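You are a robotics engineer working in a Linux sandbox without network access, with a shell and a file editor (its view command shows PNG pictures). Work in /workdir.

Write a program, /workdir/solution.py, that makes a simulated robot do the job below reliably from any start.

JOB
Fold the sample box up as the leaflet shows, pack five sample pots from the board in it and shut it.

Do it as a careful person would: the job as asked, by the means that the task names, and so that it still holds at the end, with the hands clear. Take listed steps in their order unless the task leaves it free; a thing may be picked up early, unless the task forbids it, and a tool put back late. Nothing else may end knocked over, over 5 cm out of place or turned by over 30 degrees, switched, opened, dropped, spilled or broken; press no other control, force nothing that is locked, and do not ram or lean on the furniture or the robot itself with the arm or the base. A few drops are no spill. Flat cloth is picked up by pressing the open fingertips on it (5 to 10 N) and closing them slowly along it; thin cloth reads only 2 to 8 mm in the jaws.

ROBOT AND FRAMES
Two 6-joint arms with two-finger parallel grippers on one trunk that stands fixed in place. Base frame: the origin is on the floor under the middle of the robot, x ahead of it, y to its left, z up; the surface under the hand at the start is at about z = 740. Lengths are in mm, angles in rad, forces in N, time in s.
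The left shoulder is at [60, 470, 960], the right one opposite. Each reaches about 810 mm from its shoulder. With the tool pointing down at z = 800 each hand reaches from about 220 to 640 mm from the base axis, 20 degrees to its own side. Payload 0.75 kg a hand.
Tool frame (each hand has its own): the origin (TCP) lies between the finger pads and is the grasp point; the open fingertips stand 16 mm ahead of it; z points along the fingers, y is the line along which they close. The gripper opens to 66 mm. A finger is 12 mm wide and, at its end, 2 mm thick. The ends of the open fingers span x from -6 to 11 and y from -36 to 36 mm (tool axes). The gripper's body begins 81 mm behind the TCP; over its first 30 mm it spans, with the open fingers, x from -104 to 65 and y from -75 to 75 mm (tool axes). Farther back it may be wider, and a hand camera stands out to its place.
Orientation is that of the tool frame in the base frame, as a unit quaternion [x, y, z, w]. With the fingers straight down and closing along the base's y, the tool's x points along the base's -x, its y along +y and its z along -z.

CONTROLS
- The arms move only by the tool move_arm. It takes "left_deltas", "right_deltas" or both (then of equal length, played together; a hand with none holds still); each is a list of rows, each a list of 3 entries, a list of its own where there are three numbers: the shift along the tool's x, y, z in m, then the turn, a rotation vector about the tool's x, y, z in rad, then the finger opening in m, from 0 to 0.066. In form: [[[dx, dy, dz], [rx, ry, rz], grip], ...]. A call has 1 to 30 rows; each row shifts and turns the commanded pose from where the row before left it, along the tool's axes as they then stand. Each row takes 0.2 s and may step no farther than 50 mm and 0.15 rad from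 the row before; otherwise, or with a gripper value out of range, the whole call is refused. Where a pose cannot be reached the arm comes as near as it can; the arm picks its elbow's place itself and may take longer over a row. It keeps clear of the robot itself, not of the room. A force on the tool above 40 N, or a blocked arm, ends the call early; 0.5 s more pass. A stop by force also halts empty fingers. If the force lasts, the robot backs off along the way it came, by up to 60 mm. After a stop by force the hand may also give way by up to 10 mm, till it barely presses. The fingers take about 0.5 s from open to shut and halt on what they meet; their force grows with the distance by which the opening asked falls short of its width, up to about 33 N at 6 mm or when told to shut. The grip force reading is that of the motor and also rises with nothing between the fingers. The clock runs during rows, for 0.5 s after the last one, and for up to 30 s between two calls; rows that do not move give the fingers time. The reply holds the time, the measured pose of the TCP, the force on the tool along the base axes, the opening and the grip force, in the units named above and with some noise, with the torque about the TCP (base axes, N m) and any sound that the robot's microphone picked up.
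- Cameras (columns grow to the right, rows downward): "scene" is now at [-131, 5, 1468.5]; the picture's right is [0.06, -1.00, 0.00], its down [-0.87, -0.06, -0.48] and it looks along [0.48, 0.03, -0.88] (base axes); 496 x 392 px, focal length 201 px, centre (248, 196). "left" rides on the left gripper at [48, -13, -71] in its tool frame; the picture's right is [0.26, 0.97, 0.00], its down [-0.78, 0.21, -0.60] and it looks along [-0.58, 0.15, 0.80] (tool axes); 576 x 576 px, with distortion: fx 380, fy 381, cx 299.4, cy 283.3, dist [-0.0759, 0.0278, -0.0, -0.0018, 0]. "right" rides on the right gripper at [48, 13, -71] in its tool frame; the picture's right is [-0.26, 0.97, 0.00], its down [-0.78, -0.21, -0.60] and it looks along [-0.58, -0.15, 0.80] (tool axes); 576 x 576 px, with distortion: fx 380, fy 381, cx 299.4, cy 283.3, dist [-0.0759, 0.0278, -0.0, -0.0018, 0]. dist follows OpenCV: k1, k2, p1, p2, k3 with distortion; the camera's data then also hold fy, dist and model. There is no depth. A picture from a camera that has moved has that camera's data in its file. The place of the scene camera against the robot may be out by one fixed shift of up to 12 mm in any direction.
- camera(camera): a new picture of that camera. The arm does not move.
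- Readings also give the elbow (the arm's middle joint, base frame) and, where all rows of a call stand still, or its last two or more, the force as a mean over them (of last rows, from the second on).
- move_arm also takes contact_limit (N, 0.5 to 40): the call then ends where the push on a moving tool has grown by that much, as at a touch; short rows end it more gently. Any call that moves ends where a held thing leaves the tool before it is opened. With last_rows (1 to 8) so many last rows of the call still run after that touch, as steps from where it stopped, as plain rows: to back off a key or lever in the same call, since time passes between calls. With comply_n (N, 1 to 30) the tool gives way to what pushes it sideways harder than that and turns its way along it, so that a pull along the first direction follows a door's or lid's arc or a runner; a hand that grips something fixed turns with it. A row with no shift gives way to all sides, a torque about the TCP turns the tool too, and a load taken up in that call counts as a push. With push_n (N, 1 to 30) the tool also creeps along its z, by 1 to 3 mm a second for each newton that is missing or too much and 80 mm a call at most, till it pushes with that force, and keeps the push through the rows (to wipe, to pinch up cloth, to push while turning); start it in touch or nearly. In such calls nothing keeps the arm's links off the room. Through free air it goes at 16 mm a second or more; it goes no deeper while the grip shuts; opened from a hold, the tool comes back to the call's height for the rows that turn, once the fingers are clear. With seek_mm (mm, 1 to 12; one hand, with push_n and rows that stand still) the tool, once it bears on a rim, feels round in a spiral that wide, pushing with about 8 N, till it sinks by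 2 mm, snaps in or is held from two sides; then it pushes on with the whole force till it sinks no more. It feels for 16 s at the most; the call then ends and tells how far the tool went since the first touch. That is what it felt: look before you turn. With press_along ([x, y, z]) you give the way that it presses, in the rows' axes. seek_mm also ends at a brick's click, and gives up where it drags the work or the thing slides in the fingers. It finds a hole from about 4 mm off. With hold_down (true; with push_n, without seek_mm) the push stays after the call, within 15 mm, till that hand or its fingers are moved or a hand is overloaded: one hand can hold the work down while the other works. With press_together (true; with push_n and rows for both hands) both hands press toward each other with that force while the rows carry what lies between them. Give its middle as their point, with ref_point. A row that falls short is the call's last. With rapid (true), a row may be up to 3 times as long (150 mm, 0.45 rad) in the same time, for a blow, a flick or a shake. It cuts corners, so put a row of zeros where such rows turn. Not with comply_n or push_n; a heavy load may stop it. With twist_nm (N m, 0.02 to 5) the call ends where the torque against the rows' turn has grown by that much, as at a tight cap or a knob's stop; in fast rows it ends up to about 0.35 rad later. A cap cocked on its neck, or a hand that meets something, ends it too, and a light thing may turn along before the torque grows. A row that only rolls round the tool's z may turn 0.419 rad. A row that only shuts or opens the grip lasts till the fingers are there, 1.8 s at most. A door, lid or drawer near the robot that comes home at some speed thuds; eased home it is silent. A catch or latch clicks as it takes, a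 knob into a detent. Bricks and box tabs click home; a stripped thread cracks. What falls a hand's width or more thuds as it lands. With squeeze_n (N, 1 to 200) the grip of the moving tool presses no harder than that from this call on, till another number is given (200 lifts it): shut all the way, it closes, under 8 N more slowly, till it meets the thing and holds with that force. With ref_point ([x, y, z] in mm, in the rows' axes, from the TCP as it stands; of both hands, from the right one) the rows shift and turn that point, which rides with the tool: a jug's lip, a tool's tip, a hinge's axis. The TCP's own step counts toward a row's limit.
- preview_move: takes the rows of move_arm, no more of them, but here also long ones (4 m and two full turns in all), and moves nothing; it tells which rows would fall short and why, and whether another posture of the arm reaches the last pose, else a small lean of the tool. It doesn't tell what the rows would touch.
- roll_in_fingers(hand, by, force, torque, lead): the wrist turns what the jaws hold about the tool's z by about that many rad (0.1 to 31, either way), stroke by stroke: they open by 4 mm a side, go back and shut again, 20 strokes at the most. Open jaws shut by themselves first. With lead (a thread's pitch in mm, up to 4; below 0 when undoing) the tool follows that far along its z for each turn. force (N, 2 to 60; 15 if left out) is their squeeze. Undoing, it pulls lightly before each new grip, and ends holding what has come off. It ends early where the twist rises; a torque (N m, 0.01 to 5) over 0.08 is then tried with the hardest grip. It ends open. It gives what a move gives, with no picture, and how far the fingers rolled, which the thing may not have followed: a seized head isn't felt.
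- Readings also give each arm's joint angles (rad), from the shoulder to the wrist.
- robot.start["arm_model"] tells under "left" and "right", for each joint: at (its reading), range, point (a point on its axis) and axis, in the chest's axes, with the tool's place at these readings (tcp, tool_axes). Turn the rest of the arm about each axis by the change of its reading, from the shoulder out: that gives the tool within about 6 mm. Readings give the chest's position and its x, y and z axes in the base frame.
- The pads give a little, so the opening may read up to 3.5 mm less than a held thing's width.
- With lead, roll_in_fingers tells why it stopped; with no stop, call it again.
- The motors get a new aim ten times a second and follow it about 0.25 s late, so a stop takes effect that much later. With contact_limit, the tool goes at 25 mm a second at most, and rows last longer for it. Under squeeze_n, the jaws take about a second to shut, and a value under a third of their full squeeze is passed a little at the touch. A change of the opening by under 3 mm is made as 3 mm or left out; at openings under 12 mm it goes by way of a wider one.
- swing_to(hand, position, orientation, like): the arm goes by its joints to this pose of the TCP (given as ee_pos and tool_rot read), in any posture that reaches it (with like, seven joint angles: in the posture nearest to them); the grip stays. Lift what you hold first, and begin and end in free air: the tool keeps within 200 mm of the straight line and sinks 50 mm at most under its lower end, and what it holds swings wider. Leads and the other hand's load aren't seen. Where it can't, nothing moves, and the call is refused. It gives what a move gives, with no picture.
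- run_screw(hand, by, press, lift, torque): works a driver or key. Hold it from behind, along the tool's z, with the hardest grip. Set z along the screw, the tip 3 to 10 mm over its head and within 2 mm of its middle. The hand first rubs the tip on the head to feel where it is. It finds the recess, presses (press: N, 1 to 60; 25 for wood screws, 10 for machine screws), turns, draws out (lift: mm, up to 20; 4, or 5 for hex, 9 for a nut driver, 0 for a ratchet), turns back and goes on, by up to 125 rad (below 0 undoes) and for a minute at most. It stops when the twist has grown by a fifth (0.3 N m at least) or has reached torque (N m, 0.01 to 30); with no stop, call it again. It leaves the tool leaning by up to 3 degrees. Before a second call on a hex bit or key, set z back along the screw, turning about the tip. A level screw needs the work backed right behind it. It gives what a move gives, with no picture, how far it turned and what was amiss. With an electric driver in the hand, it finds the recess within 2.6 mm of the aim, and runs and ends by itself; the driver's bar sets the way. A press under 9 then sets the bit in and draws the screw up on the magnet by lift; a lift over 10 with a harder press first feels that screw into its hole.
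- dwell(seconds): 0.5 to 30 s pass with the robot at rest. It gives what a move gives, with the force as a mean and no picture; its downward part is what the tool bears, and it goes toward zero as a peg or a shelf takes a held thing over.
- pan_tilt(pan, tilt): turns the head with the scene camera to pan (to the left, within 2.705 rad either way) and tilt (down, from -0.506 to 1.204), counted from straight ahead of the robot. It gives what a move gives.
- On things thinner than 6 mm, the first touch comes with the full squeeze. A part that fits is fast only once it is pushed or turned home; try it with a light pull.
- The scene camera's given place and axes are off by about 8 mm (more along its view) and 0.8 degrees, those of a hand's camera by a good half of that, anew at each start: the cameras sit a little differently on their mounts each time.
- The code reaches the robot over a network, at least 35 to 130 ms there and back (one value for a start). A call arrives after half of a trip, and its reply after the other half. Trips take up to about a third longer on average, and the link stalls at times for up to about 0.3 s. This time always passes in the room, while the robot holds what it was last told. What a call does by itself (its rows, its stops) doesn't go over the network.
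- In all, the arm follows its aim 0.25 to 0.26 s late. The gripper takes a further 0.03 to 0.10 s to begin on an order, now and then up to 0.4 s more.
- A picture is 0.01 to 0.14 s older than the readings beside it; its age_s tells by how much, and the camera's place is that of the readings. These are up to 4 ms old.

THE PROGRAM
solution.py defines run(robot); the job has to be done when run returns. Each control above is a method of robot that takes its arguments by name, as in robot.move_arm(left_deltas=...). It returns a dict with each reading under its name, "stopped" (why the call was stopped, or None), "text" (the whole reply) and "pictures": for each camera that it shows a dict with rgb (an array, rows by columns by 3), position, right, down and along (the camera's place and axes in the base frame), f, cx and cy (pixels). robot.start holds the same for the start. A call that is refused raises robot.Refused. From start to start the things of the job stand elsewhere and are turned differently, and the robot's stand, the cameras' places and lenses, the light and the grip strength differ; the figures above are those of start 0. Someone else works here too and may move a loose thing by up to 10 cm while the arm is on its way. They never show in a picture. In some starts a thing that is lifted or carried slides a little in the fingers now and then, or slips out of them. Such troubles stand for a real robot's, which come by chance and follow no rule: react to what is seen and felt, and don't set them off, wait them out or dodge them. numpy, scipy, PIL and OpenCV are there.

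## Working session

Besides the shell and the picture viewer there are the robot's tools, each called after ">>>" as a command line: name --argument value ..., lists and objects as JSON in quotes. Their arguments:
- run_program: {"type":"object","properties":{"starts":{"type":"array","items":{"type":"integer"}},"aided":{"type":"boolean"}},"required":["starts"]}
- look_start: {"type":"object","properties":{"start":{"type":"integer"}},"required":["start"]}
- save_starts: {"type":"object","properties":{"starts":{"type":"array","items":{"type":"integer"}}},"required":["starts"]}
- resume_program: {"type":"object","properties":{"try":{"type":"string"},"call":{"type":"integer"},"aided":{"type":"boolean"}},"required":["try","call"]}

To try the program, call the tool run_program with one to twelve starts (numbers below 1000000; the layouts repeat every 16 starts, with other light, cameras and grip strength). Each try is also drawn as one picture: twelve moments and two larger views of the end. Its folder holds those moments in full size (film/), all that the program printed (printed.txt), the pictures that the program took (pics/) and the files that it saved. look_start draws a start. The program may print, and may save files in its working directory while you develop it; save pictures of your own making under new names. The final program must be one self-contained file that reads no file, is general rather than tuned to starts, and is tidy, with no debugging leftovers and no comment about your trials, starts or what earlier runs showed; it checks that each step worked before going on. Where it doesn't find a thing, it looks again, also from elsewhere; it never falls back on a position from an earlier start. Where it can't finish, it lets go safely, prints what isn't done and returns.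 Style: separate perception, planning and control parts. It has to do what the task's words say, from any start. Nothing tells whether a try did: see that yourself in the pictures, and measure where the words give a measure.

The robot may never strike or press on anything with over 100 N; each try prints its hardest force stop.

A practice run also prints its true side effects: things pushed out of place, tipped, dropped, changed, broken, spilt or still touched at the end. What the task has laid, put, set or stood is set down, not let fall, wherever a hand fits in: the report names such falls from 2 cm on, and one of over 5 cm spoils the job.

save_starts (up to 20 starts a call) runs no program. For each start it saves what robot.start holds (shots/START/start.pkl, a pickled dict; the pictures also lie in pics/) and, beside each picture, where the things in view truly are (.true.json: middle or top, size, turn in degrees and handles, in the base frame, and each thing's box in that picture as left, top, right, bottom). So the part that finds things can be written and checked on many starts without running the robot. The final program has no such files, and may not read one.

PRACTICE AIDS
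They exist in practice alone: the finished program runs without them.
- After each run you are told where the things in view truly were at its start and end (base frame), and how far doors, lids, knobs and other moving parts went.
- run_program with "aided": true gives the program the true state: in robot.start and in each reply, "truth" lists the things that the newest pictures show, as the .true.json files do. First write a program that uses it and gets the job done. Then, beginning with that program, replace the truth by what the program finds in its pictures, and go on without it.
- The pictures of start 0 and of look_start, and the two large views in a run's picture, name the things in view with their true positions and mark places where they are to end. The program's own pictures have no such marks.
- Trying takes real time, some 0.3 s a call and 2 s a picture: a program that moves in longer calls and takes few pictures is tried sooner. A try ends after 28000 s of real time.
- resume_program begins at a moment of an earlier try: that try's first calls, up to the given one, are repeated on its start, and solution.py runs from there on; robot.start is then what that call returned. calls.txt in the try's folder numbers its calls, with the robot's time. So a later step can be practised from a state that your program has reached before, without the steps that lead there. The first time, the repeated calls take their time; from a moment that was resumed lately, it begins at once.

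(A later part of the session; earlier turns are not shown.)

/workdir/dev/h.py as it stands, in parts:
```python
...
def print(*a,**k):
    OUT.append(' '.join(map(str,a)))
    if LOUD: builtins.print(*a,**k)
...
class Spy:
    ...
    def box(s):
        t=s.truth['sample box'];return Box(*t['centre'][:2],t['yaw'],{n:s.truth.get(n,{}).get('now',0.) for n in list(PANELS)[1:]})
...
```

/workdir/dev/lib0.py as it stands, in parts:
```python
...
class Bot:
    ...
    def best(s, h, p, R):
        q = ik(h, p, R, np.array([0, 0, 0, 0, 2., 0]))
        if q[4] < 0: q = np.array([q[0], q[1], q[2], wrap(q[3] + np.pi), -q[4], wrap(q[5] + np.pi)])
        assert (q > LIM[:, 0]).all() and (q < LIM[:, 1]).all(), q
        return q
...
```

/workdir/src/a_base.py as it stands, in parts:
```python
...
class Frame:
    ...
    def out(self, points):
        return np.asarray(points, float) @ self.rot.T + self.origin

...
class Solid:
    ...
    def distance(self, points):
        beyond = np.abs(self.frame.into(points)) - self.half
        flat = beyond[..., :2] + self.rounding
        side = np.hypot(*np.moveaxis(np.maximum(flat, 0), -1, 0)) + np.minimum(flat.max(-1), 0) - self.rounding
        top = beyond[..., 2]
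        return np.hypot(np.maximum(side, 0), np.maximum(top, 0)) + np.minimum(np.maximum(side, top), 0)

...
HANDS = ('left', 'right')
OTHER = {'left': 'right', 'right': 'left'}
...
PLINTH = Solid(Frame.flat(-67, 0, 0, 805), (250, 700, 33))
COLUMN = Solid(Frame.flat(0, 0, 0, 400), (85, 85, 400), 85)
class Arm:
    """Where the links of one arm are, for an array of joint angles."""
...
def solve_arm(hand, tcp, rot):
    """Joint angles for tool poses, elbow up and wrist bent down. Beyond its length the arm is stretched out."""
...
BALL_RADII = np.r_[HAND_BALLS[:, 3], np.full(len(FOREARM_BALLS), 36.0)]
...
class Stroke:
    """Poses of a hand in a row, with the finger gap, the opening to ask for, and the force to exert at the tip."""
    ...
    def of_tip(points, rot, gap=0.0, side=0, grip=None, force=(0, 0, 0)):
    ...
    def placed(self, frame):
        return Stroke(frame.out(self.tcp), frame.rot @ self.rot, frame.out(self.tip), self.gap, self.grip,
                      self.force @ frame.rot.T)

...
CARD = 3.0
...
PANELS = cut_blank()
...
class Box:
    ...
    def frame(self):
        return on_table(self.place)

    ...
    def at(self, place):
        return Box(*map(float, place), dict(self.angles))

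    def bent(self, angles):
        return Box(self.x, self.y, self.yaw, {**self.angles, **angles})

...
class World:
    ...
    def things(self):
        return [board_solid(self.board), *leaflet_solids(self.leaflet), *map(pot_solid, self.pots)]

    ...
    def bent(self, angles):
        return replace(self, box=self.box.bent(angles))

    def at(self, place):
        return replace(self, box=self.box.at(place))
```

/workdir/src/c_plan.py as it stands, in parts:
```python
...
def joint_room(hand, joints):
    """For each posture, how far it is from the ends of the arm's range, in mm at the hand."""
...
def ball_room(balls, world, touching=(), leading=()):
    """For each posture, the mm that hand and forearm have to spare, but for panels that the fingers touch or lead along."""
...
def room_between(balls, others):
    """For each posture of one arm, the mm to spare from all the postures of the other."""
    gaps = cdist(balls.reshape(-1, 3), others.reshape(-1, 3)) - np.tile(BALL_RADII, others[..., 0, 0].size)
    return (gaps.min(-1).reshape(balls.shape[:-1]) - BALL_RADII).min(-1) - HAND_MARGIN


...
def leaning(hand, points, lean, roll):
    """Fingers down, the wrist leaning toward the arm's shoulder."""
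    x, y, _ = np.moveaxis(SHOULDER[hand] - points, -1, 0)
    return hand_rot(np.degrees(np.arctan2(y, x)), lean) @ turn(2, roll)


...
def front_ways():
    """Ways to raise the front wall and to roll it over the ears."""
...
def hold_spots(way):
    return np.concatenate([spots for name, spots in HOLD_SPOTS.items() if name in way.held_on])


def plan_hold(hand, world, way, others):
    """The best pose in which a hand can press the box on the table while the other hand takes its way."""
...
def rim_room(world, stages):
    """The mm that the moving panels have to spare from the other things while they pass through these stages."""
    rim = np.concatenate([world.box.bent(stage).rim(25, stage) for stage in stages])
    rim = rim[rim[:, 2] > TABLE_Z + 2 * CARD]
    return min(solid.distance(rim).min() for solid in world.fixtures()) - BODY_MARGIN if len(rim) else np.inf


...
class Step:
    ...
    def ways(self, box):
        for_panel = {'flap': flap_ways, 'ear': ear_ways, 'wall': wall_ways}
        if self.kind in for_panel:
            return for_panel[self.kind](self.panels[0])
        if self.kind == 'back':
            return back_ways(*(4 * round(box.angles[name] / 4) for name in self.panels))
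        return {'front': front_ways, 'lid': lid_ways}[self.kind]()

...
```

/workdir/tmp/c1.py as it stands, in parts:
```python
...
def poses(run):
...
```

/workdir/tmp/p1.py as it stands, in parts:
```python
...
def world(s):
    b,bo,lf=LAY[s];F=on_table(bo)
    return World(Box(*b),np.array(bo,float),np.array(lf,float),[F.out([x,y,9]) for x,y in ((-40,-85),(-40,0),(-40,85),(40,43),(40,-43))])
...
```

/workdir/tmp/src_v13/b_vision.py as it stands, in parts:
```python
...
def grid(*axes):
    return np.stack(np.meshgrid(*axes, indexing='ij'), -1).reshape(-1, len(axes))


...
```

```bash
cd /workdir; sed -n 200,600p src/e_job.py; cat dev/h.py dev/full.py
```

```text
    def begin(self, plan, first='descend'):
        """Brings the hands to their work, and gives the strokes for where the box is then seen to be."""
        rig, other = self.rig, OTHER[plan.hand]
        self.park(other)
        self.reach(plan.hand, self.placed(plan)[first])
        if plan.hold:
            self.reach(other, plan.hold.shifted(70 * Z))
        self.confirm(plan.hand)
        if plan.hold:
            rig.move(other, plan.hold.shifted(70 * Z).onward(-58 * Z, 20))
            rig.press(other, plan.hold, 20)
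        return self.placed(plan)

    def let_go(self, plan):
        if plan.hold:
            self.rig.move(OTHER[plan.hand], plan.hold + plan.hold.onward(70 * Z, 15))
            self.park(OTHER[plan.hand])

    def expect(self, hand, least, most, complaint):
        self.note(complaint[:14], self.rig.gap(hand))
        if not least <= self.rig.gap(hand) <= most:
            raise Trouble(complaint)

    def level(self, plan, strokes):
        """Seats one fingertip after the other; gives the strokes, turned by as much as the hand was out of level."""
        rig, hand = self.rig, plan.hand
        axis = (self.world.box.frame @ plan.way.frame).rot[:, 1]
        rig.move(hand, strokes['descend'])
        for _ in range(3):
            rig.press(hand, strokes['outer seat'], SEAT_PUSH)
            bias = -rig.touch(hand, strokes['inner seat']) / SEAT_LEVER
            self.note('seat', np.degrees(bias))
            strokes = {name: stroke.turned(from_rotvec(bias * axis)) for name, stroke in strokes.items()}
            if abs(np.degrees(bias)) < SEAT_ROCK / 2:
                return strokes
        raise Trouble('the fingers do not come to stand level')

    def pump(self, plan, pinch, rock, ease):
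        """Rocks from where the fingers have come to stand; tells whether they still had the edge at the end."""
        rig, hand, crease = self.rig, plan.hand, self.world.box.frame @ plan.way.frame
        rig.move(hand, pinch, squeeze_n=8)
        gap, inward = rig.gap(hand), crease.rot[:, 0]
        wider = np.clip(gap - pinch.gap[-1], -8, 8)
        slid = inward * ((rig.locate(hand, pinch.widened(wider)) - pinch.tip[-1]) @ inward)
        rig.move(hand, rock.widened(wider).shifted(slid).pushing(rock.force + firming(hand, crease)), squeeze_n=10)
        rig.wait(1.5)
        held = rig.gap(hand) > gap - 4.8
        self.note('rock', wider, rig.gap(hand) - gap, crease.into(SHOULDER[hand])[0].round(), rig.force(hand)[2])
        rig.move(hand, ease.widened(wider).shifted(slid))
        return held

    def prise(self, plan, strokes, angle):
        """Lifts a flap off the table, from the angle that it has. A lift in which the edge seems to slip is done again."""
        lifts = sum(name.startswith('pinch') for name in strokes)
        for number in range(np.searchsorted([*FLAP_LIFTS[1:], FLAP_LIFTS[-1] + 14], angle + 3), lifts):
            for _ in range(1 if number else 3):
                if self.pump(plan, *(strokes[f'{name} {number}'] for name in ('pinch', 'rock', 'ease'))):
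                    break

    def fold_flap(self, plan, step):
        rig, hand = self.rig, plan.hand
        strokes = self.level(plan, self.begin(plan))
        self.prise(plan, strokes, self.world.box.angles[step.panels[0]])
        rig.move(hand, strokes['fork'])
        rig.move(hand, strokes['shut'], squeeze_n=25)
        self.expect(hand, *ONE_CARD, 'the flap is not between the fingers')
        rig.move(hand, strokes['fold'])
        rig.wait(SETTING_TIME)
        self.expect(hand, *ONE_CARD, 'the flap has left the fingers')
        rig.move(hand, strokes['return'])
        if 'crease' in strokes:
            rig.move(hand, strokes['part'])
            rig.press(hand, strokes['anchor'], 18)
            rig.move(hand, strokes['crease'], squeeze_n=25)
            rig.wait(SETTING_TIME)
            self.note('peak')
        rig.move(hand, strokes['leave'])

    def fold_ear(self, plan, step):
        rig, hand = self.rig, plan.hand
        strokes = self.begin(plan)
        first = int(np.searchsorted([end - 25 for _, _, end, _ in EAR_SWEEPS[:-1]], self.world.box.angles[step.panels[0]]))
        for sweep in range(first, len(EAR_SWEEPS)):
            if sweep == first:
                rig.move(hand, strokes[f'anchor {sweep}'][[0] * 3].shifted(vectors(0, 0, [75, 45, 15])))
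            rig.press(hand, strokes[f'anchor {sweep}'], 16)
            rig.move(hand, strokes[f'sweep {sweep}'], squeeze_n=20)
            rig.wait(SETTING_TIME / (len(EAR_SWEEPS) - sweep))
            self.expect(hand, ONE_CARD[0], JAMMED, 'the ear has not come along')
            rig.move(hand, strokes[f'return {sweep}'])

    def fold_wall(self, plan, step):
        rig, hand = self.rig, plan.hand
        strokes = self.begin(plan)
        rig.move(hand, strokes['descend'] + strokes['hold'], squeeze_n=25)
        self.expect(hand, *ONE_CARD, 'the wall is not between the fingers')
        rig.move(hand, strokes['leave'])

    def fold_front(self, plan, step):
        """Goes on from where the three panels of the front wall stand."""
        rig, hand = self.rig, plan.hand
        wall, top, inner = (self.world.box.angles[name] for name in FRONT[:3])
        flat = wall < 25 and top == 0
        strokes = self.begin(plan, 'descend' if flat else 'enter')
        if flat:
            strokes = self.level(plan, strokes)
            self.prise(plan, strokes, inner)
            rig.move(hand, strokes['stand'])
            rig.wait(SETTING_TIME / 2)
            self.note('stood')
        rig.move(hand, strokes['sink' if flat else 'enter'])
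        if top == 0:
            rig.move(hand, strokes['clamp'], squeeze_n=200)
            self.expect(hand, *ONE_CARD, 'the inner wall is not between the fingers')
            rig.move(hand, strokes['twist'])
            rig.wait(SETTING_TIME)
            self.expect(hand, ONE_CARD[0], DOUBLE_WALL[0], 'the inner wall has left the fingers')
            self.world = self.world.bent({'wall top': rest_angle(90)})
            rig.move(hand, strokes['part'])
        self.roll_over(hand, strokes)
        self.let_go(plan)

    def roll_over(self, hand, strokes):
        """Takes the inner wall down over the ears, and works it lower till its tabs click."""
        rig, clicks = self.rig, self.rig.clicks
        rig.move(hand, strokes['rear'] + strokes['roll'], squeeze_n=200)
        self.note('rolled')
        rig.move(hand, strokes['squeeze'])
        self.expect(hand, *DOUBLE_WALL, 'the inner wall has not come down')
        self.world = self.world.bent({'wall top': 80.0})
        for shears in range(1, 7):
            rig.move(hand, strokes['shear'])
            self.note('sheared', rig.gap(hand))
            rig.move(hand, strokes['regrip'])
            if shears > 2 and rig.clicks > clicks:
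                break
        rig.move(hand, strokes['leave'])
        if rig.clicks == clicks:
            raise Trouble('the tabs have not clicked')

    def fold_back(self, plan, step):
        rig, hand = self.rig, plan.hand
        strokes = self.begin(plan)
        rig.move(hand, strokes['descend'] + strokes['hold'], squeeze_n=12)
        self.expect(hand, *ONE_CARD, 'the wing is not between the fingers')
        rig.move(hand, strokes['rise'])
        rig.wait(SETTING_TIME)
        self.expect(hand, *ONE_CARD, 'the wing has left the fingers')
        rig.move(hand, strokes['sink'] + strokes['leave'])
        self.let_go(plan)

    def fold_lid(self, plan, step):
        rig, back, front = self.rig, plan.hand, plan.partner.hand
        tucking = self.begin(plan.partner)
        self.reach(back, self.placed(plan)['descend'])
        self.confirm(back)
        sweeping = self.placed(plan)
        rig.move(front, tucking['descend'])
        rig.move(back, sweeping['descend'] + sweeping['sweep'])
        self.note('swept')
        rig.move(front, tucking['around'] + tucking['take'])
        self.tuck(front, tucking)
        rig.wait(SETTING_TIME)
        rig.move(front, tucking['leave'])
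        rig.move(back, sweeping['leave'])
        rig.wait(SETTING_TIME)

    def tuck(self, hand, strokes):
        """Pushes the flap in and the lid down. A flap that is felt to land on the wall is pushed farther in."""
        rig, inward = self.rig, self.world.box.frame.rot[:, 1]
        for farther in (0, 5, 8):
            rig.move(hand, (strokes['push'] + strokes['tuck']).shifted(farther * inward))
            self.note('tuck', rig.force(hand) @ self.world.box.frame.rot)
            if rig.force(hand)[2] < LID_BLOCKED:
                rig.move(hand, strokes['slip'] + strokes['press'])
                self.note('press', rig.force(hand) @ self.world.box.frame.rot)
                if rig.force(hand)[2] < 1.5 * LID_BLOCKED:
                    return
            rig.move(hand, strokes['slip'][-1] + strokes['take'][[-1] * 4])
        raise Trouble('the flap does not go in behind the front wall')

    def slide(self, plan, places):
        """Takes hold of the box and moves it through these places."""
        rig, hand = self.rig, plan.hand
        strokes = self.begin(plan)
        home = self.world.box.frame.inverse()
        rig.move(hand, strokes['descend'])
        if plan.way.touching:
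            rig.move(hand, strokes['hold'], squeeze_n=25)
            self.expect(hand, *ONE_CARD, 'the wall is not between the fingers')
            held = strokes['hold'][-1].shifted(2 * Z)
        else:
            rig.press(hand, strokes['hold'], 12)
            held = strokes['hold']
        path = [held.placed(on_table(place) @ home) for place in places[1:]]
        path = sum(path[1:], path[0])
        if not plan.way.touching:
            path = path.pushing(6 * unit(np.diff(path.tip, axis=0, prepend=held.tip)) - 12 * Z)
        self.world = self.world.at(places[len(places) // 2])
        rig.move(hand, path)
        self.world = self.world.at(places[-1])
        rig.move(hand, self.placed(plan)['leave'])

    def spot_pot(self, hand, foot):
        """Where the pot truly stands that is expected at this foot, or None."""
        seen = find_pots(self.rig.picture(hand), foot[:2], (24, 24), foot[2] - TABLE_Z)
        return seen[0] if seen else None

    def pick(self, plan):
        rig, hand = self.rig, plan.hand
        self.park(OTHER[hand])
        self.reach(hand, plan.pick.shifted(plan.start + HOVER * Z))
        foot = self.spot_pot(hand, plan.start)
        if foot is None:
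            raise NoPot('a pot is not where it was')
        self.note('pot', foot - plan.start)
        self.world = self.world.without(plan.start)
        pick = plan.pick.shifted(foot)
        rig.move(hand, pick.shifted(HOVER * Z).onward(-HOVER * Z, 20))
        rig.move(hand, replace(pick, grip=np.zeros(1))[[0] * 5], squeeze_n=15)
        self.expect(hand, *POT_HELD, 'the pot is not between the fingers')
        return foot

    def set_down(self, hand, pose):
        """Lowers the held pot from above, till the hand has this pose, and lets go of it."""
        held = replace(pose, grip=np.zeros(1))
        self.rig.move(hand, held.shifted(HOVER * Z).onward((8 - HOVER) * Z, 18) + held.shifted(8 * Z).onward(-10 * Z, 3.5), carrying=True)
        self.rig.move(hand, pose[[0] * 3] + pose.onward(HOVER * Z, 20))

    def carry(self, plan):
        """A pot that cannot be taken to its goal is put back."""
        rig, hand, box = self.rig, plan.hand, self.world.box
        home, goal = plan.pick.shifted(self.pick(plan)), plan.goal
        try:
            rig.move(hand, replace(home, grip=np.zeros(1)).onward(HOVER * Z, 16), carrying=True)
            self.reach(hand, replace(plan.place, grip=np.zeros(1)).shifted(goal + HOVER * Z), laden=True)
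            if self.world.in_box(goal):
                self.confirm(hand, [pot_solid(goal + HOVER * Z, 4)])
                goal = self.world.box.frame.out(box.frame.into(goal))
            self.expect(hand, *POT_HELD, 'the pot has slipped')
        except Trouble:
            rig.wait(1)
            if rig.gap(hand) > POT_HELD[0]:
                self.reach(hand, replace(home, grip=np.zeros(1)).shifted(HOVER * Z), laden=True)
                self.set_down(hand, home)
            raise
        self.set_down(hand, plan.place.shifted(goal))
        foot = self.spot_pot(hand, goal)
        if foot is None:
            raise Trouble('the pot does not stand where it was put')
        self.note('stands', foot - goal)
        if self.world.in_box(foot):
            self.world.packed.append(self.world.box.frame.into(foot)[:2])
        else:
            self.world.pots.append(foot)


# ======================================================================================================================
# The job: order, checks and second tries
# ======================================================================================================================

MOST_TROUBLES = 25


class Job(Hands):
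    def __init__(self, robot):
        super().__init__(robot)
        self.done, self.spent, self.snags, self.troubles = set(), [], [], 0

    def work(self):
        self.survey()
        self.fold(FOLDING, CLOSING)
        self.pack()
        self.fold(CLOSING)

    def left_undone(self):
        steps = [step.name for step in sum(FOLDING, [])] + ['pots'] + [step.name for step in sum(CLOSING, [])]
        return [name for name in steps if name not in self.done]

    def agenda(self, groups):
        return [group for group in ([step for step in group if step.name not in self.done] for group in groups) if group]

    def fold(self, groups, later=()):
        """Works through groups of steps; those of one group may come in any order."""
        while self.agenda(groups):
            plan = step = None
            try:
                plan, step = self.next_step(self.agenda([*groups, *later]))
                self.mark_before(plan, step)
                getattr(self, 'fold_' + step.kind)(plan, step)
                self.check(step)
            except Trouble as trouble:
                touched = plan is not None and not isinstance(trouble, Astray)
                if touched:
                    self.spent.append(plan.way)
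                self.recover(trouble, step.panels if touched else ())
                if not touched or step.kind == 'lid' or not step.holds(self.world.box):
                    continue
            self.done.add(step.name)
            self.mark(step.name)

    def check(self, step):
        """Sees that the panels have stayed where the step has taken them. A lid that is shut hides the pots."""
        before, self.world = self.world.box, self.world.bent(step.result)
        view, seen = self.look()
        if step.kind == 'back':
            angles = find_angles([(view, seen)], self.world.screens(), step.panels)
            seen, self.world = seen.bent(angles), self.world.bent(angles)
        if step.kind == 'lid':
            seen = seen.bent({'lid': 0.0} if len(self.pots_in_box(view)) > 1 else find_angles([(view, seen)], (), ('lid',)))
        self.note('seen', *[seen.angles[name] for name in step.panels])
        if not step.holds(seen) or apart(seen, before) > 2 * MOVED:
            raise Trouble(f'the {step.name} may not have stayed')

    def pack(self):
        """Packs the pots, where the lid is to be shut if the box can be taken there, and counts them."""
        false_pots, placed = [], False
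        while 'pots' not in self.done:
            plan = None
            try:
                self.take_stock(false_pots)
                if len(self.world.packed) >= POT_COUNT:
                    self.done.add('pots')
                elif not placed:
                    placed = True
                    self.move_box(CLOSING)
                self.mark('before pots')
                while len(self.world.packed) < POT_COUNT:
                    plan = plan_packing(self.world)
                    if plan is None:
                        placed = False
                        raise Trouble('no pot is in sight and in reach')
                    self.carry(plan)
            except Trouble as trouble:
                if isinstance(trouble, NoPot):
                    false_pots = false_pots[-1:] + [plan.start]
                self.recover(trouble)
        self.mark('pots')

    def recover(self, trouble, in_doubt=()):
        """Takes the hands away and finds the box anew; gives up when there has been too much trouble."""
        while True:
            self.note('TROUBLE', str(trouble))
            self.troubles += 1
            if self.troubles > MOST_TROUBLES:
                raise trouble
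            try:
                for hand in HANDS:
                    self.withdraw(hand)
                before = self.world.box
                self.look(in_doubt)
                self.false_alarm = isinstance(trouble, Astray) and apart(before, self.world.box) < MOVED / 2
                self.note('found', *[self.world.box.angles[name] for name in in_doubt])
                return
            except Trouble as more:
                trouble = more

    def fresh_plan(self, ways):
        """A way that has failed is taken again only if no other will do."""
        return choose([way for way in ways if way not in self.spent] or ways, self.world, AMPLE - 5) or choose(ways, self.world)

    def next_step(self, agenda):
        """A plan for one of the steps that are due, after moving the box if that makes room for it."""
        for least in (GOOD_ROOM, -np.inf):
            plans = [(self.fresh_plan(step.ways(self.world.box)), step) for step in agenda[0]]
            plans = [(plan, step) for plan, step in plans if plan and plan.merit >= least]
            if plans:
                return max(plans, key=lambda entry: entry[0].merit)
            self.move_box(agenda)
        raise Trouble(f'the {agenda[0][0].name} cannot be reached')

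    def move_box(self, agenda):
        self.watch_board()
        path = plan_station(self.world, agenda, self.snags)
        self.note('station', *([] if path is None else [path[-1]]))
        while path is not None and len(path) > 1:
            plan, part = plan_slide(self.world, path)
            if not plan:
                return
            self.slide(plan, part)
            self.look()
            if apart(self.world.box, self.world.box.at(part[-1])) > 3 * MOVED:
                self.snags.append(part[np.argmin(place_gaps(part, self.world.box.place)):][:4][-1])
                raise Trouble('the box has not followed the hand')
            path = path[len(part) - 1:]

    def stand_clear(self):
        for move, hand in itertools.product((self.withdraw, self.park), HANDS) if self.world else ():
            with contextlib.suppress(Trouble):
                move(hand)


def run(robot):
    job = Job(robot)
    try:
        job.work()
    except Trouble as trouble:
        print(f'Giving up: {trouble}. Not done: {", ".join(job.left_undone())}.')
    finally:
        job.stand_clear()


# ---- development harness ----
import pickle,glob,io,time,os,traceback
np.set_printoptions(precision=1,suppress=True,linewidth=220)
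G=globals()
import builtins,sys
OUT=[]
def print(*a,**k):
    OUT.append(' '.join(map(str,a)))
    if LOUD: builtins.print(*a,**k)
LOUD=False
def fail():
    t=traceback.format_exc(limit=-3);OUT.append(t);builtins.print(' | '.join(l.strip() for l in t.split('\n') if l.strip().startswith(('File','<','T','V','I','K','A','N')))[-400:])
class Pk(pickle.Pickler):
    def persistent_id(s,o):
        if isinstance(o,type) and G.get(o.__name__) is o and o.__module__==Trouble.__module__: return o.__name__
        if isinstance(o,Spy): return 'ROBOT'
class Up(pickle.Unpickler):
    robot=None
    def persistent_load(s,n): return s.robot if n=='ROBOT' else G[n]
def dumps(o): f=io.BytesIO();Pk(f).dump(o);return f.getvalue()
def loads(b,robot=None): u=Up(io.BytesIO(b));u.robot=robot;return u.load()
def ab(k): return ''.join(w[0] for w in k.split()).upper() if k!='lid' else 'LID'
class Spy:
    def __init__(s,robot):
        s.r,s.Refused,s.start,s.truth,s.n=robot,robot.Refused,robot.start,{},0;s.log=[];s.take(robot.start)
    def take(s,r):
        pots=[t for t in r.get('truth') or [] if t['name']=='sample pot' and 'centre' in t]
        if pots: s.truth['pots']=pots
        for t in r.get('truth') or []: s.truth[t['name'].replace('sample box ','')]=t
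        s.time=r.get('time',getattr(s,'time',0));s.last=r
    def __getattr__(s,k):
        f=getattr(s.r,k)
        def g(**kw):
            r=f(**kw);s.n+=1;s.take(r)
            s.log.append(f"{s.n} {k} "+' '.join(f"{h[0]} {np.round(r[h+'_ee_pos'],1)} F{np.round(r[h+'_ft_force'])} g{r[h+'_finger_gap']}" for h in HANDS if h+'_deltas' in kw)+f" {len(kw.get('left_deltas',kw.get('right_deltas',[])))}")
            if r.get('stopped') and 'left the tool' not in r['stopped']: print('\n'.join('      '+l for l in s.log[-3:]))
            if r.get('stopped'): print('   STOP',s.n,k,r['stopped'][:90])
            snd=[l for l in r.get('text','').split('\n') if re.search('click|sound|hear|thud|crack|microph',l)]
            if snd: print('   SOUND',s.n,snd,[k for k in r if re.search('sound|hear|mic',k)])
            if 'short' in r.get('text',''): print('   SHORT',s.n,[l for l in r['text'].split('\n') if 'short' in l][0][:160])
            return r
        return g
    def box(s):
        t=s.truth['sample box'];return Box(*t['centre'][:2],t['yaw'],{n:s.truth.get(n,{}).get('now',0.) for n in list(PANELS)[1:]})
LAST={}
def show(b):
    ch={k:a for k,a in b.angles.items() if abs(a-LAST.get(k,0))>1.5};LAST.update(ch)
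    return f"{b.x:.0f},{b.y:.0f},{b.yaw:.0f} "+' '.join(f'{ab(k)}:{a:.0f}' for k,a in ch.items())
class Dev(Job):
    snags=[];cheat=False;quiet=False;film=();false_alarm=False
    def __init__(s,robot,prev=None):
        s.spy=Spy(robot);s.marks={};s.looks=[];s.stage=None;s.extra={}
        if not robot.start.get('time',1)>0: Job.__init__(s,s.spy)
        else:
            for f in sorted(glob.glob('/workdir/runs/*/marks.pkl'))[::-1]:
                s.marks=pickle.load(open(f,'rb'))
                if any(abs(v[0]-robot.start['time'])<.35 for v in s.marks.values()): print(f);break
            else: raise Trouble('no mark')
            s.stage=min(list(s.marks)[::-1],key=lambda k:abs(s.marks[k][0]-robot.start['time']));t,s.spy.n,b=s.marks[s.stage]
            print('resume',s.stage,t,robot.start['time']);st,T=loads(b,s.spy);s.__dict__.update(st);s.spy.truth={**T,**s.spy.truth}
            s.marks={k:v for k,v in s.marks.items() if v[0]<=t}
    def state(s): return {k:v for k,v in s.__dict__.items() if k not in('spy','marks','looks','stage')}
    def mark(s,name):
        while name in s.marks: name+="'"
        r=s.rig.reading;s.rig.reading={k:v for k,v in r.items() if k!='pictures'}
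        s.marks[name]=(s.spy.time,s.spy.n,dumps((s.state(),s.spy.truth)));s.rig.reading=r
        print(f'== {name} call {s.spy.n} t {s.spy.time:.0f}',show(s.spy.box()) if 'sample box' in s.spy.truth else '')
    def do(s,name,f,*a):
        if name in s.marks: return
        f(*a);s.mark(name)
    def note(s,tag,*v):
        if not s.quiet: print('  ',tag,*[x if isinstance(x,str) else np.round(x,1) for x in v],'|',show(s.spy.box()) if 'sample box' in s.spy.truth else '')
    def tip(s,tag,hand,side=0):
        F=s.spy.box().frame;p=s.rig.pose(hand,side);s.note(f'{tag} {hand[0]}',F.into(p.tip[0]),s.rig.force(hand)@F.rot,s.rig.gap(hand))
    def trace(s,tag,hand,stroke,parts=1,**kw):
        for rows in np.array_split(np.arange(len(stroke)),parts):
            part=stroke[rows];s.rig.move(hand,part,**kw);F=s.world.box.frame
            s.note(tag,F.into(part.tip[-1]).round(),'err',(s.rig.locate(hand,part)-part.tip[-1])@F.rot,'F',(s.rig.force(hand)@F.rot).round(),s.rig.gap(hand))
            if s.film: s.spy.camera(camera=hand);print('      ',' '.join(f'{ab(k)} {s.spy.box().frame.into(s.spy.truth[k]["centre"]).round()}' for k in s.film))
    def sight(s,view,reach=0,sweep=0,in_doubt=(),held=()):
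        aided='sample box' in s.spy.truth
        s.looks.append(dumps(dict(n=s.spy.n,world=s.world,reach=reach,in_doubt=in_doubt,truth=s.spy.box() if aided else None,views=[packview(view)])))
        b,share=Job.sight(s,view,reach,sweep,in_doubt,held)
        if aided:
            t=s.spy.box();d=b.place-t.place;d[2]=wrap(d[2])
            print('   fit',s.spy.n,view.camera[0],reach,f'{share:.2f}',d,' '.join(f'{ab(k)}:{a-t.angles[k]:+.0f}' for k,a in b.angles.items() if abs(a-t.angles[k])>6))
        else: print('   fit',s.spy.n,view.camera[0],reach,f'{share:.2f}',b.place)
        return b,share
    def mark_before(s,plan,step):
        print('  plan',step.name,plan.hand,round(plan.merit),plan.way.cost);s.mark('before '+step.name)
    def carry(s,plan):
        print('  carry',plan.hand,plan.start.round(),plan.goal.round(),round(plan.merit),'lean',np.degrees(np.arccos(-plan.pick.rot[0,2,2])).round())
        Job.carry(s,plan);s.mark('pot')
    def work(s):
        if s.world is None: s.survey();s.mark('survey')
        s.fold(FOLDING,CLOSING)
        if 'pots' not in s.done: s.pack()
        s.fold(CLOSING)
    def save(s):
        open('out.txt','w').write('\n'.join(OUT)+'\n');open('log.txt','w').write('\n'.join(s.spy.log));pickle.dump(s.marks,open('marks.pkl','wb'));pickle.dump(s.looks,open('looks.pkl','wb'))
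def packview(v):
    d=dict(v.__dict__);d['tones']=cv2.imencode('.jpg',np.clip(np.exp(v.tones)-10,0,255).round().astype(np.uint8),[1,97,cv2.IMWRITE_JPEG_SAMPLING_FACTOR,cv2.IMWRITE_JPEG_SAMPLING_FACTOR_444])[1];d['blind']=np.packbits(v.blind);return d
def unpackview(d):
    v=View.__new__(View);v.__dict__.update(d);v.tones=np.log(cv2.imdecode(d['tones'],1).astype(np.float32)+10);v.blind=np.unpackbits(d['blind'])[:v.tones[...,0].size].reshape(v.tones.shape[:2])>0;return v
MOST_TROUBLES=12
def run(robot):
    j=Dev(robot);t=time.time()
    try: j.work();j.stand_clear()
    except Exception: fail()
    finally:
        builtins.print(len(j.done),'done',j.troubles,'troubles',j.left_undone()[:1],f'{time.time()-t:.0f}s');j.save()
```

```bash
cd /workdir; cat tmp/p3.py tmp/p5.py mk.sh final.py ed.py 2>/dev/null; cat tmp/m1.py
```

```text
exec(open('tmp/p1.py').read().split("if __name__")[0])
def simulate(s,verbose=True):
    w=world(s);todo=[list(g) for g in FOLDING+CLOSING];out=[];t0=time.time();moved=False
    while todo:
        plans=[(choose(st.ways(w.box),w,AMPLE-5),st) for st in todo[0]]
        ok=[(p,st) for p,st in plans if p and (p.merit>=GOOD_ROOM or moved)]
        if ok:
            p,st=max(ok,key=lambda e:e[0].merit);w=w.bent(st.result);todo[0].remove(st);moved=False
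            out.append(f"{''.join(x[0] for x in st.name.split()).upper()}{p.hand[0]}{p.merit:.0f}")
            if not todo[0]: todo.pop(0)
            continue
        if moved: out.append('STUCK');break
        path=plan_station(w,todo);moved=True
        if path is None: out.append('NOSTATION '+todo[0][0].name);break
        legs=''
        while len(path)>1:
            p,part=plan_slide(w,path)
            if not p: legs+='X';break
            legs+=p.hand[0];w=w.at(part[-1]);path=path[len(part)-1:]
        out.append(f"->({w.box.x:.0f},{w.box.y:.0f},{wrap(w.box.yaw):.0f}){legs}")
    print(s,' '.join(out),f'{time.time()-t0:.0f}s',flush=True)
if __name__=='__main__':
    for s in eval(sys.argv[1]): simulate(s)
exec(open("tmp/p3.py").read().rsplit("if __name__",1)[0])
s=int(sys.argv[1]);w=world(s)
ang={n:85. for n in PANELS if 'ear' in n or 'side' in n}
w=w.bent(ang).at(eval(sys.argv[2]))
fl=Floor(w);ways=front_ways()
g=reach_at(ways,fl.places);wr=fl.work_room(w.box,ways[0],fl.places)
ok=np.flatnonzero((g>0)&(fl.room>0))
print(len(ok),'reachable',np.isfinite(fl.lengths[ok]).sum(),'work',(wr[ok]>0).sum())
ok=ok[np.argsort(-np.minimum(g,fl.room)[ok])];seen=[]
for i in ok:
    p=fl.places[i]
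    if seen and place_gaps(np.array(seen),p).min()<40: continue
    seen.append(p);pl=choose(ways,w.at(p))
    print(np.r_[p[:2],wrap(p[2])].round(),'guess',round(g[i]),'work',round(wr[i]),'room',round(fl.room[i]),'grip',round(fl.grip[i]),'len',fl.lengths[i].round(),'->',pl and (pl.hand,round(pl.merit),pl.way.cost))
    if len(seen)>30: break
#!/bin/bash
cd /workdir; cat src/a_base.py src/b_vision.py src/c_plan.py src/d_control.py src/e_job.py dev/h.py "$@" > solution.py; python -c "exec(open('solution.py').read())"
import re
s=''.join(open(f'src/{n}.py').read() for n in ('a_base','b_vision','c_plan','d_control','e_job'))
s='\n'.join(l for l in s.split('\n') if not re.match(r'\s*(self\.(note|mark|mark_before)\(|pinched = )',l))
open('solution.py','w').write(s)
compile(s,'solution.py','exec')
print(len(s.split('\n')),'lines; long:',sum(len(l)>132 for l in s.split('\n')))
def sub(f,a,b,n=1):
    f={'A':'src/a_base.py','B':'src/b_vision.py','C':'src/c_plan.py','D':'src/d_control.py','J':'src/e_job.py','H':'dev/h.py'}.get(f,f)
    s=open(f).read(); assert s.count(a)>=1,(f,a); assert n==0 or s.count(a)==1,('many',f,a); open(f,'w').write(s.replace(a,b))
def between(f,a,b,new):
    f={'A':'src/a_base.py','B':'src/b_vision.py','C':'src/c_plan.py','D':'src/d_control.py','J':'src/e_job.py','H':'dev/h.py'}.get(f,f)
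    s=open(f).read(); assert s.count(a)==1,(f,a,s.count(a)); i=s.index(a); j=s.index(b,i+1); open(f,'w').write(s[:i]+new+s[j:])
import sys,pickle
exec(open('solution.py').read())
M=pickle.load(open(sys.argv[1]+'/marks.pkl','rb'))
for k,(t,n,b) in M.items():
    st,T=loads(b);w=st['world']
    builtins.print(k,n,w.box.place,w.board,[np.round(p['centre'][:2]).astype(int).tolist() for p in T.get('pots',[])])
builtins.print([k for k in T])
```

```bash
cd /workdir; ./mk.sh dev/full.py; cat tmp/p1.py | head -30; python tmp/p5.py 13 "(463,136,-111)"
```

```text
import sys,time,pickle,glob,os;sys.path.insert(0,".")
exec("".join(open(f).read() for f in sorted(glob.glob("src/*.py"))+["dev/h.py"]));LOUD=True
np.set_printoptions(precision=1,suppress=True,linewidth=220)
LAY={0:((409,206,-19),(406,-205,165),(708,427,-76)),1:((315,136,-98),(330,-199,145),(676,545,-96)),2:((295,114,-119),(416,-249,178),(566,495,-96)),3:((341,211,-88),(363,-107,33),(662,630,-77)),4:((350,170,-4),(315,-234,143),(640,505,-81)),5:((301,221,27),(315,-125,27),(699,527,-90)),6:((370,232,-65),(452,-57,191),(797,637,-88)),7:((404,277,-96),(434,-72,242),(731,660,-104)),8:((294,197,-63),(433,-136,-59),(639,567,-77)),9:((344,172,-68),(388,-141,200),(719,583,-94)),10:((326,103,-29),(395,-186,-57),(667,433,-78)),11:((327,128,-80),(329,-161,64),(562,531,-85)),12:((336,204,-102),(472,-112,147),(714,558,-84)),13:((304,292,-96),(328,-103,153),(552,618,-98)),14:((338,290,-123),(374,-125,-82),(632,615,-95)),15:((381,261,-51),(479,-145,147),(760,600,-85))}
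def world(s):
    b,bo,lf=LAY[s];F=on_table(bo)
    return World(Box(*b),np.array(bo,float),np.array(lf,float),[F.out([x,y,9]) for x,y in ((-40,-85),(-40,0),(-40,85),(40,43),(40,-43))])
if __name__=='__main__':
  t=time.time();flap_ways('left side');print(time.time()-t)
  for s in LAY:
    w=world(s);t=time.time();o=[]
    for n in ('left side','right side'):
        p=choose(flap_ways(n),w);o.append(p and (p.hand,round(p.merit),p.way.cost))
    print(s,o,round(time.time()-t,2))
720 reachable 674 work 210
[ 403.  151. -111.] guess 35 work -63 room 35 grip 40 len 67.0 -> None
[298. 181. -96.] guess 36 work -183 room 30 grip 40 len 285.0 -> None
[ 328.  181. -106.] guess 34 work -143 room 30 grip 40 len 206.0 -> None
[358. 166. -96.] guess 32 work -123 room 30 grip 40 len 173.0 -> None
[ 433.  136. -121.] guess 28 work -3 room 32 grip 40 len 60.0 -> None
[313. 181. -81.] guess 28 work -163 room 30 grip 40 len 308.0 -> None
[ 373.  181. -111.] guess 24 work -93 room 30 grip 40 len 118.0 -> None
[ 463.  136. -136.] guess 23 work 39 room 22 grip 40 len 77.0 -> None
[403. 151. -96.] guess 23 work -78 room 22 grip 40 len 118.0 -> None
[ 328.  211. -116.] guess 20 work -128 room 25 grip 40 len 226.0 -> None
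[ 463.  121. -111.] guess 20 work 7 room 28 grip 40 len 15.0 -> None
[343. 211. 119.] guess 18 work 36 room 18 grip 40 len 1703.0 -> None
[358. 166. -81.] guess 20 work -118 room 17 grip 36 len 243.0 -> None
[ 298.  211. -106.] guess 26 work -173 room 17 grip 40 len 284.0 -> None
[283. 211. -86.] guess 17 work -198 room 22 grip 40 len 358.0 -> None
[ 403.  181. -121.] guess 15 work -33 room 27 grip 40 len 110.0 -> None
[ 493.  136. -146.] guess 14 work 47 room 26 grip 40 len 136.0 -> None
[328. 166. -66.] guess 20 work -128 room 12 grip 38 len 433.0 -> None
[283. 151. -81.] guess 40 work -193 room 12 grip 40 len 416.0 -> None
[283. 241.  99.] guess 12 work 4 room 12 grip 40 len 1730.0 -> None
[ 463.  106. -126.] guess 11 work 26 room 17 grip 36 len 80.0 -> None
[313. 241. 124.] guess 14 work -3 room 8 grip 40 len 1885.0 -> None
[ 433.  181. -131.] guess 7 work 22 room 18 grip 40 len 120.0 -> None
[328. 211. -96.] guess 7 work -153 room 30 grip 40 len 240.0 -> None
[448. 136. -96.] guess 10 work -23 room 6 grip 40 len 104.0 -> None
[ 523.  136. -161.] guess 5 work 12 room 9 grip 40 len 236.0 -> None
[ 358.  136. -106.] guess 23 work -113 room 5 grip 40 len 213.0 -> None
[ 298.  241. -116.] guess 5 work -158 room 7 grip 40 len 341.0 -> None
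[ 493.  136. -126.] guess 5 work 56 room 59 grip 31 len 75.0 -> None
[ 373.  211. -121.] guess 4 work -73 room 30 grip 40 len 164.0 -> None
[313. 241. 109.] guess 14 work 24 room 4 grip 40 len 1744.0 -> None
```

```bash
cd /workdir; cat > tmp/p6.py <<'EOF'
exec(open("tmp/p3.py").read().rsplit("if __name__",1)[0])
def why(w,ways,top=3):
    rows=[];br=rim_room(w,ways[0].stages)
    for i,(way,hand) in enumerate(itertools.product(ways,HANDS)):
        path=way.outline.placed(w.box.frame);joints=solve_arm(hand,path.tcp,path.rot)
        jr=joint_room(hand,joints).min()
        if jr<-10: continue
        balls=Arm(hand,joints).balls(way.outline.gap)
        parts={}
        for nm,sol in [('plinth',PLINTH),('col',COLUMN),('board',w.things()[0]),('leaf',w.things()[1])]+[('pot',p) for p in w.things()[3:]]:
            parts[nm]=min(parts.get(nm,1e9),(sol.distance(balls)-BALL_RADII).min())
        bl=min(ball_room(balls,w.bent(st),way.touching,way.leading).min() for st in way.stages)
        hold,hr=plan_hold(OTHER[hand],w,way,balls) if way.held_on else (None,99)
        rows.append((min(jr,bl,hr if np.isfinite(hr) else -9),hand,way.cost,jr,bl,hr,{k:round(v) for k,v in parts.items() if v<25}))
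    print(w.box.place,'rim',round(br))
    for r in sorted(rows,key=lambda r:-r[0])[:top]: print('    ',r[1],'cost %.0f joint %.0f ball %.0f hold %.0f'%r[2:6],r[6])
if __name__=='__main__':
    s=int(sys.argv[1]);w=world(s).bent({n:85. for n in PANELS if 'ear' in n or 'side' in n})
    for p in eval(sys.argv[2]): why(w.at(p),front_ways())
EOF
python tmp/p6.py 13 "[(463,136,-136),(343,211,119),(493,136,-146),(463,106,-126),(433,181,-131),(313,241,109),(493,136,-126),(460,100,-138),(350,215,135),(360,215,160)]"
```

```text
[ 463.  136. -136.] rim 31
     left cost 4 joint 14 ball 18 hold -inf {}
     left cost 4 joint 17 ball 17 hold -inf {}
     left cost 6 joint 7 ball 16 hold -inf {'plinth': 24}
[343. 211. 119.] rim 41
     left cost 2 joint -1 ball -8 hold -inf {'leaf': 0}
     left cost 0 joint 11 ball -14 hold -inf {'leaf': -6}
     left cost 2 joint 20 ball -22 hold -inf {'leaf': -14}
[ 493.  136. -146.] rim 40
     left cost 0 joint 1 ball 20 hold -inf {}
     left cost 4 joint -5 ball 18 hold -inf {}
     left cost 0 joint 4 ball 18 hold -inf {}
[ 463.  106. -126.] rim 15
     left cost 4 joint 14 ball -3 hold -inf {'plinth': 5}
     left cost 4 joint 3 ball 18 hold -inf {}
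     left cost 6 joint -1 ball 15 hold -inf {'plinth': 23}
[ 433.  181. -131.] rim 59
     left cost 4 joint -1 ball 2 hold -inf {'plinth': 10}
     left cost 4 joint 1 ball 17 hold -inf {}
     left cost 6 joint -7 ball -4 hold -inf {'plinth': 4}
[313. 241. 109.] rim 22
     left cost 0 joint 14 ball 5 hold -inf {'leaf': 13}
     left cost 2 joint 21 ball -5 hold -inf {'leaf': 3}
     left cost 2 joint 4 ball 14 hold -inf {'leaf': 22}
[ 493.  136. -126.] rim 52
     left cost 4 joint -2 ball 17 hold -inf {}
     left cost 4 joint -5 ball 18 hold -inf {}
     left cost 6 joint 5 ball 16 hold -inf {'plinth': 24}
[ 460.  100. -138.] rim 9
     left cost 6 joint 11 ball 17 hold 7 {}
     left cost 6 joint -1 ball 18 hold 1 {}
     left cost 4 joint 2 ball 18 hold -inf {}
[350. 215. 135.] rim 37
     left cost 6 joint 15 ball -30 hold 1 {'leaf': -22}
     left cost 6 joint 38 ball -37 hold 0 {'leaf': -29}
     left cost 2 joint 40 ball -38 hold 0 {'leaf': -30}
[360. 215. 160.] rim 49
     left cost 6 joint -6 ball -26 hold 0 {'leaf': -18}
     left cost 2 joint 54 ball -30 hold 0 {'leaf': -19}
     left cost 6 joint 9 ball -42 hold 0 {'leaf': -19}
```

```bash
cd /workdir; cat > tmp/p7.py <<'EOF'
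exec(open("tmp/p6.py").read().rsplit("if __name__",1)[0])
def holdwhy(w,way,hand,spots=None,leans=(0,15,28,36,44),rolls=(0,45,90,135,180,-135,-90,-45),n=5):
    path=way.outline.placed(w.box.frame);others=Arm(hand,solve_arm(hand,path.tcp,path.rot)).balls(way.outline.gap);hand=OTHER[hand]
    spots=hold_spots(way) if spots is None else spots
    spot,lean,roll=grid(np.arange(len(spots)),leans,rolls).T
    points=w.box.frame.out(spots[spot.astype(int)]);poses=Stroke.of_tip(points,leaning(hand,points,lean,roll))
    j=solve_arm(hand,poses.tcp,poses.rot);jr=joint_room(hand,j);balls=Arm(hand,j).balls(0.)
    br=np.min([ball_room(balls,w.bent(st),way.held_on) for st in way.stages],0);rb=room_between(balls,others)
    m=np.min([jr,br,rb],0)
    for i in np.argsort(-m)[:n]: print('      ',spots[int(spot[i])],lean[i],roll[i],'joint %.0f ball %.0f between %.0f'%(jr[i],br[i],rb[i]))
if __name__=='__main__':
    w=world(13).bent({n:85. for n in PANELS if 'ear' in n or 'side' in n})
    for p in eval(sys.argv[1]):
        W=w.at(p);best=[]
        for way in front_ways():
            path=way.outline.placed(W.box.frame);best.append((joint_room('left',solve_arm('left',path.tcp,path.rot)).min()-way.cost,way))
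        way=max(best,key=lambda e:e[0])[1];print(p,way.cost)
        holdwhy(W,way,'left',n=3)
        print('   finer');holdwhy(W,way,'left',grid(np.arange(-70,71,10.),[20,30,40,50,60,68],[CARD]),(15,22,28,33,38,44,50,56),np.arange(-180,180,22.5),n=3)
EOF
python tmp/p7.py "[(463,136,-136),(460,100,-138),(313,241,109),(350,215,135),(433,181,-131)]"
```

```text
(463, 136, -136) 6.25
       [25. 30.  3.] 36 -135 joint 3 ball -3 between 14
       [25. 30.  3.] 36 135 joint -1 ball -9 between 7
       [25. 30.  3.] 36 -45 joint 3 ball -12 between 7
   finerTraceback (most recent call last):
  File "/workdir/tmp/p7.py", line 19, in <module>
    print('   finer');holdwhy(W,way,'left',grid(np.arange(-70,71,10.),[20,30,40,50,60,68],[CARD]),(15,22,28,33,38,44,50,56),np.arange(-180,180,22.5),n=3)
                      ~~~~~~~^^^^^^^^^^^^^^^^^^^^^^^^^^^^^^^^^^^^^^^^^^^^^^^^^^^^^^^^^^^^^^^^^^^^^^^^^^^^^^^^^^^^^^^^^^^^^^^^^^^^^^^^^^^^^^^^^^^^^^^^^^^^
  File "/workdir/tmp/p7.py", line 8, in holdwhy
    br=np.min([ball_room(balls,w.bent(st),way.held_on) for st in way.stages],0);rb=room_between(balls,others)
                                                                                   ~~~~~~~~~~~~^^^^^^^^^^^^^^
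  File "<string>", line 1050, in room_between
    return cdist_fn(XA, XB, out=out, **kwargs)
numpy._core._exceptions._ArrayMemoryError: Unable to allocate 30.7 GiB for an array with shape (829440, 4968) and data type float64
```

```bash
cd /workdir; python - <<'EOF'
s=open('tmp/p7.py').read()
s=s.replace("balls=Arm(hand,j).balls(0.)\n","k=np.flatnonzero(jr>-3);spot,lean,roll,j,jr=spot[k],lean[k],roll[k],j[k],jr[k];balls=Arm(hand,j).balls(0.)\n")
s=s.replace(";rb=room_between(balls,others)",";rb=np.full(len(br),-99.)\n    for i in np.argsort(-np.minimum(jr,br))[:150]: rb[i]=room_between(balls[i:i+1],others)[0]")
open('tmp/p7.py','w').write(s)
EOF
python tmp/p7.py "[(463,136,-136),(460,100,-138),(313,241,109),(350,215,135),(433,181,-131)]"
```

```text
(463, 136, -136) 6.25
       [25. 30.  3.] 36 -135 joint 3 ball -3 between 14
       [25. 30.  3.] 36 135 joint -1 ball -9 between 7
       [25. 30.  3.] 36 -45 joint 3 ball -12 between 7
   finer
       [40. 20.  3.] 33.0 112.5 joint 4 ball 4 between 17
       [40. 30.  3.] 33.0 112.5 joint 6 ball 3 between 19
       [40. 30.  3.] 33.0 90.0 joint 6 ball 2 between 12
(460, 100, -138) 4.0
       [25. 30.  3.] 36 -135 joint 11 ball -3 between 4
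       [25. 30.  3.] 28 180 joint 15 ball 3 between -6
       [25. 30.  3.] 28 0 joint 15 ball 7 between -7
   finer
       [30. 20.  3.] 33.0 22.5 joint 25 ball 8 between 5
       [40. 20.  3.] 28.0 22.5 joint 24 ball 4 between 3
       [40. 30.  3.] 33.0 112.5 joint 25 ball 4 between 2
(313, 241, 109) 2.25
       [-50.  30.   3.] 36 135 joint -0 ball -22 between -14
       [-25.  48.   3.] 44 90 joint -2 ball -27 between -4
       [-50.  30.   3.] 36 -45 joint 3 ball -30 between 6
   finer
       [-50.  20.   3.] 38.0 45.0 joint -2 ball -14 between -11
       [-20.  60.   3.] 38.0 -135.0 joint 2 ball -19 between 22
       [-10.  50.   3.] 44.0 -112.5 joint -2 ball -19 between 21
(350, 215, 135) 2.25
       [25. 48.  3.] 44 45 joint 0 ball 8 between 13
       [25. 48.  3.] 44 135 joint 0 ball 20 between 10
       [ 0. 30.  3.] 44 -135 joint -2 ball 0 between 16
   finer
       [10. 68.  3.] 38.0 157.5 joint 15 ball 18 between 30
       [ 0. 60.  3.] 38.0 -180.0 joint 14 ball 19 between 19
       [10. 68.  3.] 38.0 135.0 joint 14 ball 14 between 19
(433, 181, -131) 6.25
       [50. 30.  3.] 36 90 joint -1 ball -35 between 27
       [25. 48.  3.] 44 0 joint -3 ball -39 between 43
       [50. 48.  3.] 36 90 joint 2 ball -42 between 35
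   finer
       [30. 40.  3.] 44.0 112.5 joint -2 ball -20 between 31
       [30. 30.  3.] 44.0 -67.5 joint -1 ball -22 between 33
       [40. 30.  3.] 44.0 90.0 joint -2 ball -23 between 37
```

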